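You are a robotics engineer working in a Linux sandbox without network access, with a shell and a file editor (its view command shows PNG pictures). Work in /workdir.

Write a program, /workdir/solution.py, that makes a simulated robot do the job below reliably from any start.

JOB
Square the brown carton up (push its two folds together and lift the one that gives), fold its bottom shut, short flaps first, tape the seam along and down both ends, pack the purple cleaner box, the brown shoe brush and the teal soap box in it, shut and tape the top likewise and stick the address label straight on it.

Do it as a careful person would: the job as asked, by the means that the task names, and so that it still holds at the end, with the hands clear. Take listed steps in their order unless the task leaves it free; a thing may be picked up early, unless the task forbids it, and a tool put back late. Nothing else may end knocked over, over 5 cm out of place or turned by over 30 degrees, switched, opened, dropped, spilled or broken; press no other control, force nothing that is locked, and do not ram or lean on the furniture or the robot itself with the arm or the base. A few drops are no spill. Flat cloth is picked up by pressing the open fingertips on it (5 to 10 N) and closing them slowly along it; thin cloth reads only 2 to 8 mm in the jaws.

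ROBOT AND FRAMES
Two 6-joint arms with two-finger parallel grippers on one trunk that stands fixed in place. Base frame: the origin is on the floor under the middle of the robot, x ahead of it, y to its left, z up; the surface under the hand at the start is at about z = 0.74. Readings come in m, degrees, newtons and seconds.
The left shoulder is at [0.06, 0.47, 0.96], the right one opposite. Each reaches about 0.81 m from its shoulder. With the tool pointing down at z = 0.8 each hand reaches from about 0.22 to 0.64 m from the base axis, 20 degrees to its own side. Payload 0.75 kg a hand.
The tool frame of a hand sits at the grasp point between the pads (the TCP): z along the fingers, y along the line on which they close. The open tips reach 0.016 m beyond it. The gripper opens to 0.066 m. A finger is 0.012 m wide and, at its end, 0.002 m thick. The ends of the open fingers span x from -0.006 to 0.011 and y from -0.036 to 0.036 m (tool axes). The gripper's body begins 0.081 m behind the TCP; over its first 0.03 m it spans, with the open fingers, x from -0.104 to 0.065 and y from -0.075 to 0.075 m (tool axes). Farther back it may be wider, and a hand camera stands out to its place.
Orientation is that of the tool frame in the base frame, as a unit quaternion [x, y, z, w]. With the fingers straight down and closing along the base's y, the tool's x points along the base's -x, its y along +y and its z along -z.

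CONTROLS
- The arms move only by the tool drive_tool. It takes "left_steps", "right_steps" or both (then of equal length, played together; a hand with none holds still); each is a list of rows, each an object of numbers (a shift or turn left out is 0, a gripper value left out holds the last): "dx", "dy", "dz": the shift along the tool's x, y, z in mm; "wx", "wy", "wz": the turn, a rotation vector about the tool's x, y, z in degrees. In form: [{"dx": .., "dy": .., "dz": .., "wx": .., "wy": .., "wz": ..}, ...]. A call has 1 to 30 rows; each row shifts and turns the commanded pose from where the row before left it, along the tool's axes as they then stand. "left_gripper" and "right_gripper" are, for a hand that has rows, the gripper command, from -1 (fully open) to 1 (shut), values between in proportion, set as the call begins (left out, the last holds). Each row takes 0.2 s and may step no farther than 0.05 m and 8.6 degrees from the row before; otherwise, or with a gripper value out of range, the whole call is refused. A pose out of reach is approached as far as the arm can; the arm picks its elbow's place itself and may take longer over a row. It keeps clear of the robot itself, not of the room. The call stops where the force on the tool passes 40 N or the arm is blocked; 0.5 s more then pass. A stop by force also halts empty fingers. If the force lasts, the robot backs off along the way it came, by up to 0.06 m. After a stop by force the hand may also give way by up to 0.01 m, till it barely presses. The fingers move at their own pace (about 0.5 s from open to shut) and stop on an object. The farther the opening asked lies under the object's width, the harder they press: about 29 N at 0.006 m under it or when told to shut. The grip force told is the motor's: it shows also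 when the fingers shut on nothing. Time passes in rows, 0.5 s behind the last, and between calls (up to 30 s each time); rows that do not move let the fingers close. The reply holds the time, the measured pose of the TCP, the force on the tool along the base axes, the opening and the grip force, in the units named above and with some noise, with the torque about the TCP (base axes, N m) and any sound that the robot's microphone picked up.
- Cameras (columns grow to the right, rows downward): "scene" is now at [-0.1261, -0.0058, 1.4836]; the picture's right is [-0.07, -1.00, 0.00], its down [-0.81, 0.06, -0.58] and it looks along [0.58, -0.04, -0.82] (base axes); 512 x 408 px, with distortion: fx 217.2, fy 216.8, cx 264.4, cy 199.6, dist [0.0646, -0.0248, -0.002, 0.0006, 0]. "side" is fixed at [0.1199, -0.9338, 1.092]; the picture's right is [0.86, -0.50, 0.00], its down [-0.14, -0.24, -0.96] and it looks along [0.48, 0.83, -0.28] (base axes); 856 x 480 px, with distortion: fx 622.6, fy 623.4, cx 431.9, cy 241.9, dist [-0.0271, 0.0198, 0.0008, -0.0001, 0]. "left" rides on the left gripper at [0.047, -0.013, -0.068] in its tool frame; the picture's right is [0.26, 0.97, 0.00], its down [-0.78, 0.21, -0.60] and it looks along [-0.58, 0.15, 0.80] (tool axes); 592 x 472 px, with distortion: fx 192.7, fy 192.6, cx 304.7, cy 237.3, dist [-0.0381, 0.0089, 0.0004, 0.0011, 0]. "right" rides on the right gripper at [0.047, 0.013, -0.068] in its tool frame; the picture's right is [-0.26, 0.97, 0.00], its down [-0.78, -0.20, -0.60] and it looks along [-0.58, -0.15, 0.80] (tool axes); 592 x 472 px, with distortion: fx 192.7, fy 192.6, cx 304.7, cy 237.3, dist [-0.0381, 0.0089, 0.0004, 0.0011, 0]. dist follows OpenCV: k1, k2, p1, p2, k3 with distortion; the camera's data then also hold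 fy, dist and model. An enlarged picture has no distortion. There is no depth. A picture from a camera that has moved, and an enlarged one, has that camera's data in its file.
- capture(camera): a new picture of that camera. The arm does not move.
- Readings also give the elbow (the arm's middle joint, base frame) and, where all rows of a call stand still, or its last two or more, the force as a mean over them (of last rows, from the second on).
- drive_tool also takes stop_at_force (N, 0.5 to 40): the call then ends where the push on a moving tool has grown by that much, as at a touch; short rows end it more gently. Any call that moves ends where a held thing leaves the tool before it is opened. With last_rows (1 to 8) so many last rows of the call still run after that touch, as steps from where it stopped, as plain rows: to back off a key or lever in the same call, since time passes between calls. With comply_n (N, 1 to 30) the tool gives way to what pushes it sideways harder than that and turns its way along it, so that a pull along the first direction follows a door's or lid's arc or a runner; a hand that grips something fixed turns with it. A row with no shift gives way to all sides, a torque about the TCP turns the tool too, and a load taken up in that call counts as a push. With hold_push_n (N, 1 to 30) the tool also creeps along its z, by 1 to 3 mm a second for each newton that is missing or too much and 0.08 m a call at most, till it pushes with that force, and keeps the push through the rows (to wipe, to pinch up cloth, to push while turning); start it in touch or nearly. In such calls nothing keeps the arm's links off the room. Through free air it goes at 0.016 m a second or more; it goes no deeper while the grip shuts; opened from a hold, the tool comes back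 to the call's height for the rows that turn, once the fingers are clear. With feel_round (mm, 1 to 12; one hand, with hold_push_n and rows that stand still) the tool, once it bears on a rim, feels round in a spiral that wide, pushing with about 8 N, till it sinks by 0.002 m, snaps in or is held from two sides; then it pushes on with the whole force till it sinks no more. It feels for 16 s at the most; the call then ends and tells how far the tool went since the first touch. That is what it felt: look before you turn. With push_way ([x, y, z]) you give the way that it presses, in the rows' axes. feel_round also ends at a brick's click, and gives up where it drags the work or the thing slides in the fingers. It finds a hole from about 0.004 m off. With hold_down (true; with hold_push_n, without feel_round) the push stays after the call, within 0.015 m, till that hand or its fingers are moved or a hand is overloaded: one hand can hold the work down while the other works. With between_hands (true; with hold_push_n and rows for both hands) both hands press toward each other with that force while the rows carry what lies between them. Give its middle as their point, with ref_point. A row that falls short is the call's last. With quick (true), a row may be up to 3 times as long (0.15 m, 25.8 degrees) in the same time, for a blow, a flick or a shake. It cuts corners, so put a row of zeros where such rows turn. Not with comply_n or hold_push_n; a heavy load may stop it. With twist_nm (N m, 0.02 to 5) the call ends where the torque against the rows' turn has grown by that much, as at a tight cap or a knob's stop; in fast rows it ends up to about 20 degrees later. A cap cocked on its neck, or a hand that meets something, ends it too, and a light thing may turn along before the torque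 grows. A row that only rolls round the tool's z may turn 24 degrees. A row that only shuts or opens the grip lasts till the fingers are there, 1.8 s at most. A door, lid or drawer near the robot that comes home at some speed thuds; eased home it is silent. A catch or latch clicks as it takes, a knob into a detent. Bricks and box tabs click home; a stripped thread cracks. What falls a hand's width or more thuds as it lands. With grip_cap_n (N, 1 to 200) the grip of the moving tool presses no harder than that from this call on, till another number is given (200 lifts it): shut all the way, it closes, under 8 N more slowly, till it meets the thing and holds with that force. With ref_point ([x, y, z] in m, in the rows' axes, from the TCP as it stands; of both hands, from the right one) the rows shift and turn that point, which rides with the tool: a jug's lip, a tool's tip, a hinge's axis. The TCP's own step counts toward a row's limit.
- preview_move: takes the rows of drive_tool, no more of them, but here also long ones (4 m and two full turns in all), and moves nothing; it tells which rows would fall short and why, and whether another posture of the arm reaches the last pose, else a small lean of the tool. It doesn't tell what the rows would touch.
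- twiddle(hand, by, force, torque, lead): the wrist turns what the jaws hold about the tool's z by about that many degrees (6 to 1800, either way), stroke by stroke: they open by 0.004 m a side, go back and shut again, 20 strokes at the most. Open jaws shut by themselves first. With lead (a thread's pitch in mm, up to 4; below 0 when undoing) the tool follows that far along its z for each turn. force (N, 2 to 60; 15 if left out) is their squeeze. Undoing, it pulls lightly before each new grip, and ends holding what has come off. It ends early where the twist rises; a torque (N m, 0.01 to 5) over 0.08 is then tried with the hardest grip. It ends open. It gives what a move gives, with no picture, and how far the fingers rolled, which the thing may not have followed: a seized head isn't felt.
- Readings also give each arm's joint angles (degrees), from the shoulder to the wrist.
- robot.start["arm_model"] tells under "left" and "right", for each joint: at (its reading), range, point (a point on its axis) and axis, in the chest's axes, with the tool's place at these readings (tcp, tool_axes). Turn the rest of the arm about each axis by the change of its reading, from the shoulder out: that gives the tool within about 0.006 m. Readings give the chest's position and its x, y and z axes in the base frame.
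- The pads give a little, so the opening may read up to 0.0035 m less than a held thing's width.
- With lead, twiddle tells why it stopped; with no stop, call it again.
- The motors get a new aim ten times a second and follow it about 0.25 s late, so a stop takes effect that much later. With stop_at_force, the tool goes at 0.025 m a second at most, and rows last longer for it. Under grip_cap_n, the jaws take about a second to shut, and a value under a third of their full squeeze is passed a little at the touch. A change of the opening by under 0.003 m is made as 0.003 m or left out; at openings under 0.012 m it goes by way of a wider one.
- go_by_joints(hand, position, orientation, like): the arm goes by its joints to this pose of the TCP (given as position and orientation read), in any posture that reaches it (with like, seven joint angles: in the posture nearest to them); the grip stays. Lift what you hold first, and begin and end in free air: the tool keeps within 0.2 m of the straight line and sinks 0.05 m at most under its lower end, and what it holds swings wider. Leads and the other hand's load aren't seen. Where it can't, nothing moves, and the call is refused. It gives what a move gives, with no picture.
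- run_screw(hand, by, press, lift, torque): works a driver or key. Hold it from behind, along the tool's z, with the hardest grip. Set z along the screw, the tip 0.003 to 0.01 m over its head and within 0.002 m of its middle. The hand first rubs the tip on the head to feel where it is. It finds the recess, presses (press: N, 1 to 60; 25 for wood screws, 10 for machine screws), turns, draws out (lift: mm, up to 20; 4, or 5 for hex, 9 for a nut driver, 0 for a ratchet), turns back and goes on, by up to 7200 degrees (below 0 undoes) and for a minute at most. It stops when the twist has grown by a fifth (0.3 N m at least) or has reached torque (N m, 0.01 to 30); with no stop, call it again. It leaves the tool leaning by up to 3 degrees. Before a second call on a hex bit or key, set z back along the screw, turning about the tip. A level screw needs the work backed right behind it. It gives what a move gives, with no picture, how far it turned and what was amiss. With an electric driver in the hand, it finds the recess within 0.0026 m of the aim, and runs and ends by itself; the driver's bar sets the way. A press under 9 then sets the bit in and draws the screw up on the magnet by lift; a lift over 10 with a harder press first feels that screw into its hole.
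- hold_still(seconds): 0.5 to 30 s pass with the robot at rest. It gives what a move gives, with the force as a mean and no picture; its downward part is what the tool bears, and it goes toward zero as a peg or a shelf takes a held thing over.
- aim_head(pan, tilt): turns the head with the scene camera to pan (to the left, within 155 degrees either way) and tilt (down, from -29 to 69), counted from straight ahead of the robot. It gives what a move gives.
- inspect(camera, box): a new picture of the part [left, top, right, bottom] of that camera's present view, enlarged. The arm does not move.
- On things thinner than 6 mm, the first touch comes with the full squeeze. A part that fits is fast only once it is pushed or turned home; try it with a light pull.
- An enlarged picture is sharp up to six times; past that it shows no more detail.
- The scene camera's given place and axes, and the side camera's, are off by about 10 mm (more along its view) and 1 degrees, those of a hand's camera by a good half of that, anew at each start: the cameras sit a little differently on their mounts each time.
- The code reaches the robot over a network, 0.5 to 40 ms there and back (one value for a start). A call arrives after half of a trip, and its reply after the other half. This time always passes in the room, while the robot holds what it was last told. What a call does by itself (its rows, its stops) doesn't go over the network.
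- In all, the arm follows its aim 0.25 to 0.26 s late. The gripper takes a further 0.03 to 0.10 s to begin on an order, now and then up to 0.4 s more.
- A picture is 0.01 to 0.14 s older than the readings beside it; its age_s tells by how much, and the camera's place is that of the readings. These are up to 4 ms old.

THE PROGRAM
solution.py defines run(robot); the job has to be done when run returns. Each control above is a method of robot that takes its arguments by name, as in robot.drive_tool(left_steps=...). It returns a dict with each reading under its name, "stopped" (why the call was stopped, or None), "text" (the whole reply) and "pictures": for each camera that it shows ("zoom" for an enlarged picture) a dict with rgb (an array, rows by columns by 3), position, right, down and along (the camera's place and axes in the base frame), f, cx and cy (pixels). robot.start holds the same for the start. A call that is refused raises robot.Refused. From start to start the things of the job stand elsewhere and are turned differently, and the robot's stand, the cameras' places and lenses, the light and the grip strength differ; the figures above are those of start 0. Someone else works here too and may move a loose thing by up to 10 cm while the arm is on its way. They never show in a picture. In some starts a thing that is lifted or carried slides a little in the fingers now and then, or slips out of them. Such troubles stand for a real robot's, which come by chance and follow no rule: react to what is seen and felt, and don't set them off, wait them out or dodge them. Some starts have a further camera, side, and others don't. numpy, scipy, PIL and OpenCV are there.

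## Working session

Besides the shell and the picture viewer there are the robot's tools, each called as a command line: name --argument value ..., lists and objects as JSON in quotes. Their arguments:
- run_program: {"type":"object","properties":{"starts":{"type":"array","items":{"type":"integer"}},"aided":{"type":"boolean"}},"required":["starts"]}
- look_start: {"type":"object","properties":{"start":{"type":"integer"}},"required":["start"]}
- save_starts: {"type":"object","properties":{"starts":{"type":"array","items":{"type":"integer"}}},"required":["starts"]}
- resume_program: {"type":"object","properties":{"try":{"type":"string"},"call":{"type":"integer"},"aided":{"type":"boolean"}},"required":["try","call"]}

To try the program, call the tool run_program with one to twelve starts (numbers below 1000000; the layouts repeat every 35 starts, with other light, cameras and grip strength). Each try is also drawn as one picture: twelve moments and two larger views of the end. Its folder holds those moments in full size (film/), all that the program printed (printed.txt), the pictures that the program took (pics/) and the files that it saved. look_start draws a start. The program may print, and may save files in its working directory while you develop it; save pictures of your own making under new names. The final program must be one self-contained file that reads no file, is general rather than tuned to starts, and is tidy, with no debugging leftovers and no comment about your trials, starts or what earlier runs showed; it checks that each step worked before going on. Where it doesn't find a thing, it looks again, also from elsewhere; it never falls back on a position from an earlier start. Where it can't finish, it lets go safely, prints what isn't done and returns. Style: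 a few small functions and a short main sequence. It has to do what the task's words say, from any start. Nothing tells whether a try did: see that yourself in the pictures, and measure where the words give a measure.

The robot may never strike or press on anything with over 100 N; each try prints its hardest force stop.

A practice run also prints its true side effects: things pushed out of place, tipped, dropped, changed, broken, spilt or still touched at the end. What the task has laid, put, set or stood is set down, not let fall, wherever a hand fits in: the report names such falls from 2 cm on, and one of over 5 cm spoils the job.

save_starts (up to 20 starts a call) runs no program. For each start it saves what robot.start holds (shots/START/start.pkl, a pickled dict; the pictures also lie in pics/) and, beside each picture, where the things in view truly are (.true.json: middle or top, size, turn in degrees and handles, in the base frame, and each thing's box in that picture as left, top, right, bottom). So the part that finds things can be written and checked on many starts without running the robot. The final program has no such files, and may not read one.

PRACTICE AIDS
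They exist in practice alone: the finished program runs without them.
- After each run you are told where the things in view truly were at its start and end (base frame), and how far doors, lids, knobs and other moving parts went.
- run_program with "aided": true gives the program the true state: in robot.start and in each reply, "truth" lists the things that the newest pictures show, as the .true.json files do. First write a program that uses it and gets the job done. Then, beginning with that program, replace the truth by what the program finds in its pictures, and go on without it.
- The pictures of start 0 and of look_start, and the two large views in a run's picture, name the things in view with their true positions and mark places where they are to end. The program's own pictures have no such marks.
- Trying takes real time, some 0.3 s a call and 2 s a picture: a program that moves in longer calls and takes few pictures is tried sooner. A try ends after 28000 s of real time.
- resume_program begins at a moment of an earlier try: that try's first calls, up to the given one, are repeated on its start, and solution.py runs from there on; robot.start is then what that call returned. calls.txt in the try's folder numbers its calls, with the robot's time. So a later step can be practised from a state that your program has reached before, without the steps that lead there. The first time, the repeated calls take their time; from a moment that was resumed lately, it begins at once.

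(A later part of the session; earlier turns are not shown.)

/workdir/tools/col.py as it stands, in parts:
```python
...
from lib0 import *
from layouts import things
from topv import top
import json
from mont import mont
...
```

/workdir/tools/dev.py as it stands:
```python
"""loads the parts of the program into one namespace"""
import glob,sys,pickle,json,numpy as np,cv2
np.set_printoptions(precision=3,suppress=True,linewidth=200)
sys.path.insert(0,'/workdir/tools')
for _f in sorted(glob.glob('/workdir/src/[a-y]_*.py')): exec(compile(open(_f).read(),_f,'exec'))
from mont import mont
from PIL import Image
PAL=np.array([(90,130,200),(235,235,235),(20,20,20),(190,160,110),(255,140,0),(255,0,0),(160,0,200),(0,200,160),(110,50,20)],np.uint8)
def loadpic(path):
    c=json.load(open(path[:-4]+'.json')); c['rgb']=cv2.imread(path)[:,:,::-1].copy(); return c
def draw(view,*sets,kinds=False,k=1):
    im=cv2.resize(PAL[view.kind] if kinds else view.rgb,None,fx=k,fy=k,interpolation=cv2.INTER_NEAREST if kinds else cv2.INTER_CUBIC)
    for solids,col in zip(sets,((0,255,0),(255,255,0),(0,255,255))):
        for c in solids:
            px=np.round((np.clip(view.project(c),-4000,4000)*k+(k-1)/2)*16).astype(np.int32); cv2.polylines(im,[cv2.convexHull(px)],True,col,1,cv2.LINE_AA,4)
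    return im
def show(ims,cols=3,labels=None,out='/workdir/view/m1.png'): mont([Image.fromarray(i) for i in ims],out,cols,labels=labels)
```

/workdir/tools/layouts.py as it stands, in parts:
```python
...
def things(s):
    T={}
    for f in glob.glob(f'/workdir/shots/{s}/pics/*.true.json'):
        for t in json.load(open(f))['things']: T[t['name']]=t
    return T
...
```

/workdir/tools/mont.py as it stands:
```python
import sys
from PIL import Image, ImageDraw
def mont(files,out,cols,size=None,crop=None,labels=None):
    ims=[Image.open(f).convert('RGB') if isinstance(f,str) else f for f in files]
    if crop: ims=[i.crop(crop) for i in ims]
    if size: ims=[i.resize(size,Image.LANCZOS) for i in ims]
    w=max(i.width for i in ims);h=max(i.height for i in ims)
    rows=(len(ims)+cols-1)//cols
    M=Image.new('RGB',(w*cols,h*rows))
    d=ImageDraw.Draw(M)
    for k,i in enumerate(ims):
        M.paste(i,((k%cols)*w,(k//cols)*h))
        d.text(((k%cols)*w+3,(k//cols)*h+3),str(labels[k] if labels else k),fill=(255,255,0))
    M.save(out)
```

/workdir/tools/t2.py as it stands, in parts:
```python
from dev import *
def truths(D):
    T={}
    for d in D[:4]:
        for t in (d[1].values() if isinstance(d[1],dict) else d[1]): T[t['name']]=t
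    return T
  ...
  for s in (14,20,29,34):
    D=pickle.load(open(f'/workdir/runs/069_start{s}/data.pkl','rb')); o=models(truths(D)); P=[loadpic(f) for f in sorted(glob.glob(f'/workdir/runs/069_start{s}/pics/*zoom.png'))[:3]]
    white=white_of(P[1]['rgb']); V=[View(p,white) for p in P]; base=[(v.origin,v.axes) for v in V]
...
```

View /workdir/view/m1.png

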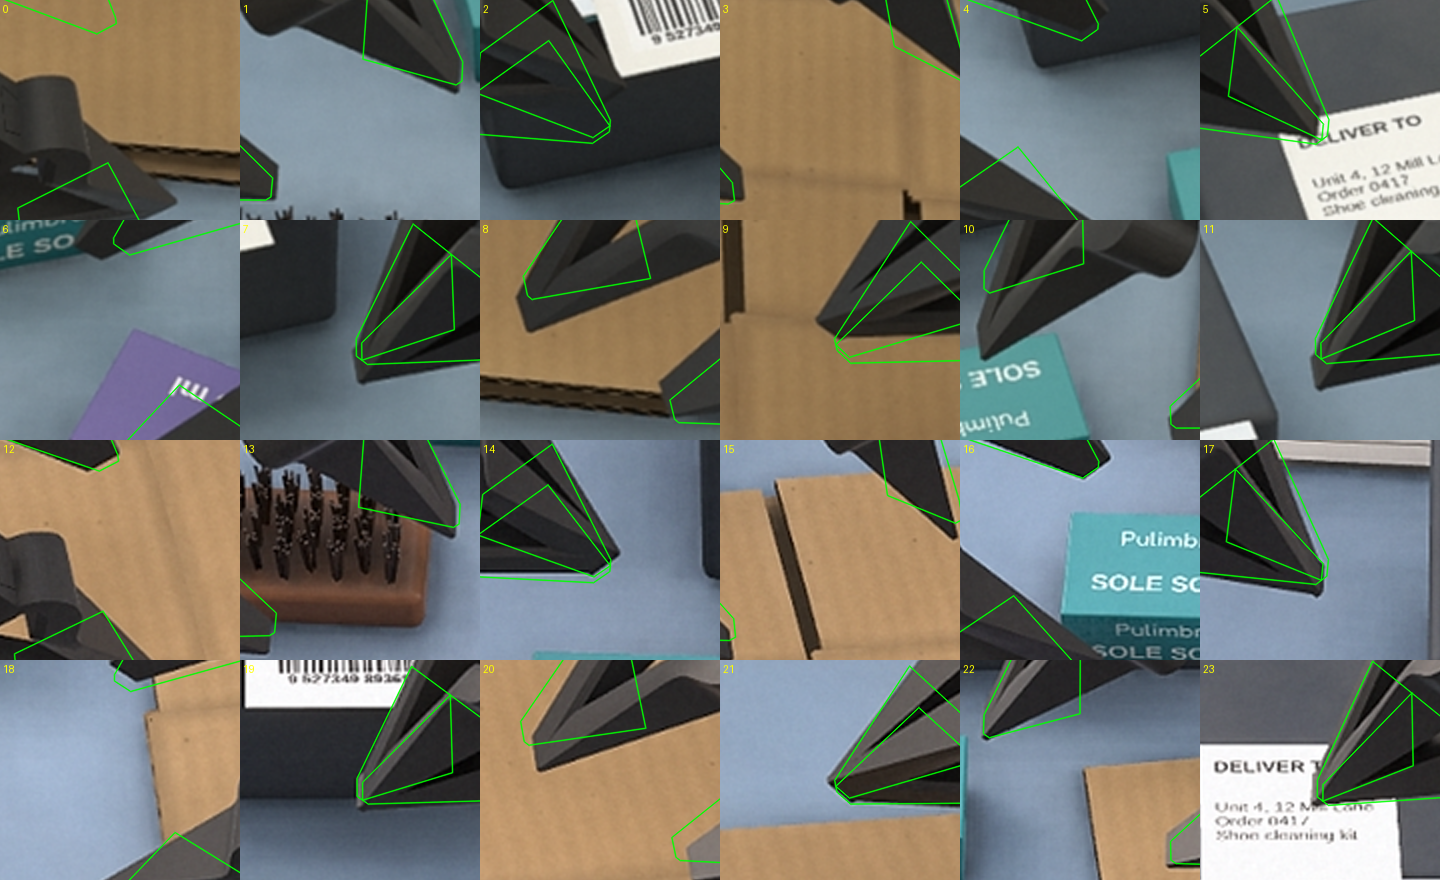

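```bash
cd /workdir/tools; python - <<'EOF'
s=open('t2.py').read()
s=s.replace("def truths(D):\n    T={}","from layouts import things\ndef truths(D,s):\n    T=things(s)").replace("truths(D))","truths(D,s))")
open('t2.py','w').write(s)
EOF
time python t2.py
```

```text
14 [-0.006  0.015 -0.002 -1.406 -0.625 -1.375] 109231.0
20 [-0.005  0.009 -0.    -0.281 -0.094  0.25 ] 104382.0
29 [-0.004 -0.015 -0.008  0.281 -0.719 -1.   ] 100704.0
34 [-0.011  0.005  0.001 -0.688 -0.531  0.969] 121219.0
real	0m2.632s
user	0m2.667s
sys	0m0.109s
```

View /workdir/view/m1.png

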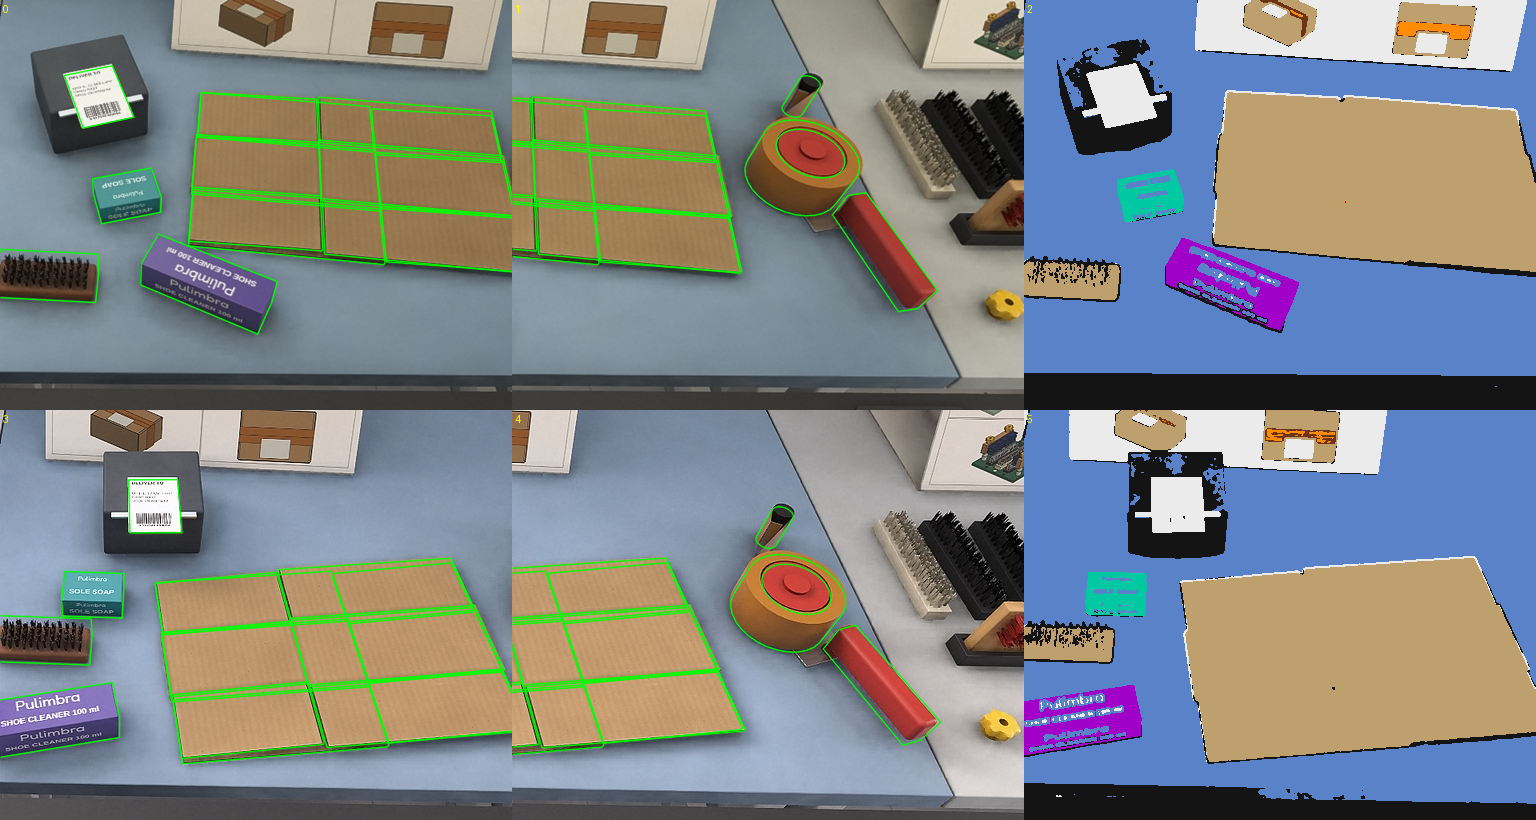

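```bash
cd /workdir; ls; ls src tools; wc -l src/* lib*.py exp*.py
```

```text
__pycache__
exp1.py
exp2.py
exp3.py
exp4.py
exp5.py
exp6.py
exp7.py
exp8.py
exp9.py
exp_gun.py
lib0.py
lib1.py
pics
runs
shots
solution.py
src
start0
tools
view
src:
a_base.py
c_view.py
d_things.py

tools:
col.py
dev.py
err.py
fix.pkl
fric.py
fric2.py
fric3.py
fric4.py
layouts.py
mont.py
scan1.py
scan2.py
stiff.py
stiff2.py
summ.py
t1.py
t2.py
topv.py
v.py
   98 src/a_base.py
  101 src/c_view.py
  102 src/d_things.py
  143 lib0.py
  119 lib1.py
   50 exp1.py
   59 exp2.py
   38 exp3.py
   67 exp4.py
   36 exp5.py
   57 exp6.py
   50 exp7.py
   49 exp8.py
    9 exp9.py
   29 exp_gun.py
 1007 total
```

```bash
cd /workdir; cat src/a_base.py src/c_view.py src/d_things.py; cat tools/dev.py
```

```text
"""Erects, tapes, packs, closes and labels the brown carton with two arms.

Lengths are in metres, angles in degrees, places in the base frame. A pose is (position, rotation matrix).
Everything is found by fitting silhouettes of known shapes to the colours in the head camera's pictures.
"""
import itertools
import math
import re
from dataclasses import dataclass, replace

import cv2
import numpy as np
from scipy.optimize import least_squares
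from scipy.spatial.transform import Rotation

TABLE = 0.74
UP = np.array([0.0, 0.0, 1.0])
LEFT, RIGHT = "left", "right"
SIDE = {LEFT: 1, RIGHT: -1}


class Failed(Exception):
    """A step could not be done."""


# ------------------------------------------------------------------ geometry

def vec(*values):
    return np.array(values, float)


def sin(angle):
    return math.sin(math.radians(angle))


def cos(angle):
    return math.cos(math.radians(angle))


def unit(v):
    return np.asarray(v, float) / np.linalg.norm(v)


def wrap(angle, period=360):
    return (angle + period / 2) % period - period / 2


def turn(rotvec):
    return cv2.Rodrigues(np.radians(np.asarray(rotvec, float)))[0]


def turn_of(R):
    return Rotation.from_matrix(R).as_rotvec(degrees=True)


def rot_x(a):
    return np.array([[1, 0, 0], [0, cos(a), -sin(a)], [0, sin(a), cos(a)]])


def rot_y(a):
    return np.array([[cos(a), 0, sin(a)], [0, 1, 0], [-sin(a), 0, cos(a)]])


def rot_z(a):
    return np.array([[cos(a), -sin(a), 0], [sin(a), cos(a), 0], [0, 0, 1]])


def heading(yaw):
    """The level direction at this yaw and the one to its left."""
    return vec(cos(yaw), sin(yaw), 0), vec(-sin(yaw), cos(yaw), 0)


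def tilted(toward, angle):
    """Straight down, tilted toward a level direction."""
    return toward * sin(angle) - UP * cos(angle)


def frame(z, x):
    """The tool orientation with fingers along z and its x axis nearest to x."""
    z = unit(z)
    x = unit(x - (x @ z) * z)
    return np.column_stack([x, np.cross(z, x), z])


def blend(a, b, part):
    return a[0] + (b[0] - a[0]) * part, a[1] @ turn(turn_of(a[1].T @ b[1]) * part)


def shifted(pose, by):
    return pose[0] + by, pose[1]


def cuboid(xs, ys, zs):
    return np.array(list(itertools.product(xs, ys, zs)), float)


def cylinder(x, y, radius, zs):
    return np.array([(x + radius * cos(a), y + radius * sin(a), z) for z in zs for a in range(0, 360, 12)])


# ------------------------------------------------------------------ pictures

MAT, PALE, DARK, CARD, TAPE, RED, PURPLE, TEAL, WOOD = range(9)
HUES = {MAT: (-.15, .155), PALE: (0, 0), CARD: (.23, -.31), TAPE: (.47, -.85), RED: (1.15, 0),
        PURPLE: (.33, .75), TEAL: (-.75, 0), WOOD: (.62, -.36)}     # log(red/green), log(blue/green)
WHITE_OVER_MAT = vec(1.77, 1.52, 1.30)


def white_of(rgb):
    """How a white surface shows in this camera, judged by the blue mat."""
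    r, g, b = cv2.blur(rgb, (5, 5)).reshape(-1, 3).T.astype(float)
    blue = (b > r * 1.17) & (b > g * 1.03) & (g > r * 1.06) & (g < r * 1.45) & (b > 60)
    if blue.sum() < 300:
        return vec(165, 165, 165)
    return np.median(np.stack([r, g, b], 1)[blue], 0) * WHITE_OVER_MAT


class View:
    """A picture with its camera and the kind of colour of each pixel."""

    def __init__(self, picture, white=None):
        self.rgb = picture["rgb"]
        self.origin = vec(*picture["position"])
        self.axes = np.column_stack([picture[k] for k in ("right", "down", "along")])
        self.focal = vec(picture["f"], picture.get("fy", picture["f"]))
        self.centre = vec(picture["cx"], picture["cy"])
        if picture.get("dist") is not None:
            K = np.array([[self.focal[0], 0, self.centre[0]], [0, self.focal[1], self.centre[1]], [0, 0, 1]])
            self.rgb = cv2.undistort(self.rgb, K, vec(*picture["dist"]))
        self.white = white_of(self.rgb) if white is None else white
        colour = (cv2.GaussianBlur(self.rgb.astype(np.float32), (0, 0), .9) + 2) / self.white
        self.light = colour.mean(2)
        hue = np.log(colour[..., ::2] / colour[..., 1:2])
        away = [((hue - h) ** 2).sum(2) for h in HUES.values()]
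        self.kind = np.array(list(HUES))[np.argmin(away, 0)]
        grey = (self.kind == PALE) | (self.kind == MAT) & (self.light < .36)
        self.kind[grey & (self.light < .55) | (self.light < .12)] = DARK

    def corrected(self, fix):
        self.origin = self.origin + fix[:3]
        self.axes = turn(fix[3:]) @ self.axes
        return self

    def project(self, points):
        seen = (points - self.origin) @ self.axes
        return seen[..., :2] / np.maximum(seen[..., 2:], .005) * self.focal + self.centre

    def on_level(self, pixels, z):
        flat = (np.asarray(pixels, float) - self.centre) / self.focal
        rays = np.concatenate([flat, np.ones_like(flat[..., :1])], -1) @ self.axes.T
        return self.origin + rays * (z - self.origin[2]) / rays[..., 2:]

    def votes(self, pro, contra):
        """+1 where the colour speaks for a thing, -1 where against it, 0 where it may be hidden."""
        return (np.isin(self.kind, pro) * 1.0 - np.isin(self.kind, contra)).astype(np.float32)

    def outline(self, solids):
        """The silhouette of some convex solids, each given by its corners."""
        mask = np.zeros(self.kind.shape, np.uint8)
        for corners in solids:
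            pixels = np.round(np.clip(self.project(corners), -4000, 4000) * 16).astype(np.int32)
            cv2.fillConvexPoly(mask, cv2.convexHull(pixels), 1, cv2.LINE_8, 4)
        return mask

    def score(self, votes, solids):
        return float(votes.ravel() @ self.outline(solids).ravel())


def climb(score, start, steps, rounds=5):
    """Pattern search for the highest score, with steps that halve from round to round."""
    x, best, steps = vec(*start), score(vec(*start)), np.diag(vec(*steps))
    for _ in range(rounds):
        for _ in range(20):
            before = x
            for step in steps:
                for sign in (1, -1):
                    value = score(x + sign * step)
                    if value > best:
                        x, best = x + sign * step, value
                        break
            if x is before:
                break
            stride = x - before
            while (value := score(x + stride)) > best:
                x, best = x + stride, value
        steps = steps / 2
    return x, best


def best_shift(votes, template, reach):
    """The shift in pixels, up to reach, at which the template gathers the most votes, and their sum."""
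    rows, columns = np.nonzero(template)
    if not len(rows):
        return vec(0, 0), 0
    top, bottom, left, right = rows.min(), rows.max() + 1, columns.min(), columns.max() + 1
    area = np.pad(votes, reach)[top:bottom + 2 * reach, left:right + 2 * reach]
    match = cv2.matchTemplate(area, template[top:bottom, left:right].astype(np.float32), cv2.TM_CCORR)
    _, best, _, at = cv2.minMaxLoc(match)
    return vec(*at) - reach, best


# ------------------------------------------------------------------ the things and their shapes

HALF_LENGTH, HALF_WIDTH, FLAP, CARD_THICKNESS = .110, .075, .075, .004
SHORT_HINGE, LONG_HINGE = .042, .046        # from the middle of the walls' height
FLAT_LENGTH = 2 * (HALF_LENGTH + HALF_WIDTH)


@dataclass(frozen=True)
class Thing:
    """Something that lies on the table: the middle of its footprint, its yaw and its size."""
    x: float
    y: float
    yaw: float
    size: tuple = (0, 0, 0)

    def at(self, along=0.0, across=0.0, z=TABLE):
        u, w = heading(self.yaw)
        return vec(self.x, self.y, z) + u * along + w * across

    def place(self, points):
        return points @ rot_z(self.yaw).T + self.at()

    def solids(self):
        length, width, height = self.size
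        return [self.place(cuboid((-length / 2, length / 2), (-width / 2, width / 2), (0, height)))]


def tube(shear, upper, lower):
    """The carton's walls and flaps round its middle, z along its opening. Flaps: near, far, left, right."""
    u, across = vec(1, 0, 0), vec(cos(shear), sin(shear), 0)
    end_out, side_out = vec(sin(shear), -cos(shear), 0), vec(0, 1, 0)
    walls = [(-u * HALF_LENGTH, across * HALF_WIDTH, -end_out, SHORT_HINGE),
             (u * HALF_LENGTH, across * HALF_WIDTH, end_out, SHORT_HINGE),
             (across * HALF_WIDTH, u * HALF_LENGTH, side_out, LONG_HINGE),
             (-across * HALF_WIDTH, u * HALF_LENGTH, -side_out, LONG_HINGE)]
    corners, half = cuboid((-1, 1), (-1, 1), (-1, 1)), CARD_THICKNESS / 2
    solids = []
    for (inner, span, out, hinge), *angles in zip(walls, upper, lower):
        middle = inner + out * half
        solids.append(middle + corners @ [span, out * half, UP * hinge])
        for end, angle in zip((UP, -UP), angles):
            way, normal = end * cos(angle) - out * sin(angle), end * sin(angle) + out * cos(angle)
            solids.append(middle + end * hinge + way * FLAP / 2 + corners @ [span * .985, normal * half, way * FLAP / 2])
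    return solids


@dataclass(frozen=True)
class Sleeve(Thing):
    """The carton lying on its front wall, placed by that wall; shear is 2 when flat and 90 when square."""
    shear: float = 2.0

    def solids(self):
        middle = vec(HALF_WIDTH * cos(self.shear), 0, CARD_THICKNESS + HALF_WIDTH * sin(self.shear))
        return [self.place(s @ rot_x(90).T + middle) for s in tube(self.shear, (0,) * 4, (0,) * 4)]


@dataclass(frozen=True)
class Box(Thing):
    """The carton with an end up: on its open top flaps (legs), or on its shut bottom."""
    legs: bool = True
    shear: float = 90.0
    near: float = 0.0
    far: float = 0.0
    left: float = 0.0
    right: float = 0.0

    @property
    def middle(self):
        return TABLE + LONG_HINGE + (FLAP if self.legs else .001)

    @property
    def top(self):
        return self.middle + LONG_HINGE + CARD_THICKNESS / 2

    def solids(self):
        parts = tube(self.shear, (self.near, self.far, self.left, self.right), (0 if self.legs else 90,) * 4)
        return [self.place(s + UP * (self.middle - TABLE)) for s in parts]


GUN_HEIGHT = .029                           # of its middle plane, as it lies on its side
ROLLER = vec(.1415, -.0505, 0)              # gun axes: x to the nose, y to the roll's side, z out of the roll
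HANDLE = cuboid((-.1535, -.025), (-.0286, -.0066), (-.018, .018))
ROLL = cylinder(.034, .0095, .053, (-.023, .025))
HUB = cylinder(.034, .0095, .037, (.026,))
NOSE = np.vstack([cylinder(*ROLLER[:2], .0125, (-.023, .025))])
GUN_GRIP = vec(-.05, -.0176, -.002)


@dataclass(frozen=True)
class Gun(Thing):
    def solids(self):
        return [self.place(part + UP * GUN_HEIGHT) for part in (HANDLE, ROLL, HUB, NOSE)]


@dataclass(frozen=True)
class Label(Thing):
    z: float = .815

    def solids(self):
        return [self.place(cuboid((-.045, .045), (-.03, .03), (self.z - TABLE,)))]
"""loads the parts of the program into one namespace"""
import glob,sys,pickle,json,numpy as np,cv2
np.set_printoptions(precision=3,suppress=True,linewidth=200)
sys.path.insert(0,'/workdir/tools')
for _f in sorted(glob.glob('/workdir/src/[a-y]_*.py')): exec(compile(open(_f).read(),_f,'exec'))
from mont import mont
from PIL import Image
PAL=np.array([(90,130,200),(235,235,235),(20,20,20),(190,160,110),(255,140,0),(255,0,0),(160,0,200),(0,200,160),(110,50,20)],np.uint8)
def loadpic(path):
    c=json.load(open(path[:-4]+'.json')); c['rgb']=cv2.imread(path)[:,:,::-1].copy(); return c
def draw(view,*sets,kinds=False,k=1):
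    im=cv2.resize(PAL[view.kind] if kinds else view.rgb,None,fx=k,fy=k,interpolation=cv2.INTER_NEAREST if kinds else cv2.INTER_CUBIC)
    for solids,col in zip(sets,((0,255,0),(255,255,0),(0,255,255))):
        for c in solids:
            px=np.round((np.clip(view.project(c),-4000,4000)*k+(k-1)/2)*16).astype(np.int32); cv2.polylines(im,[cv2.convexHull(px)],True,col,1,cv2.LINE_AA,4)
    return im
def show(ims,cols=3,labels=None,out='/workdir/view/m1.png'): mont([Image.fromarray(i) for i in ims],out,cols,labels=labels)
```

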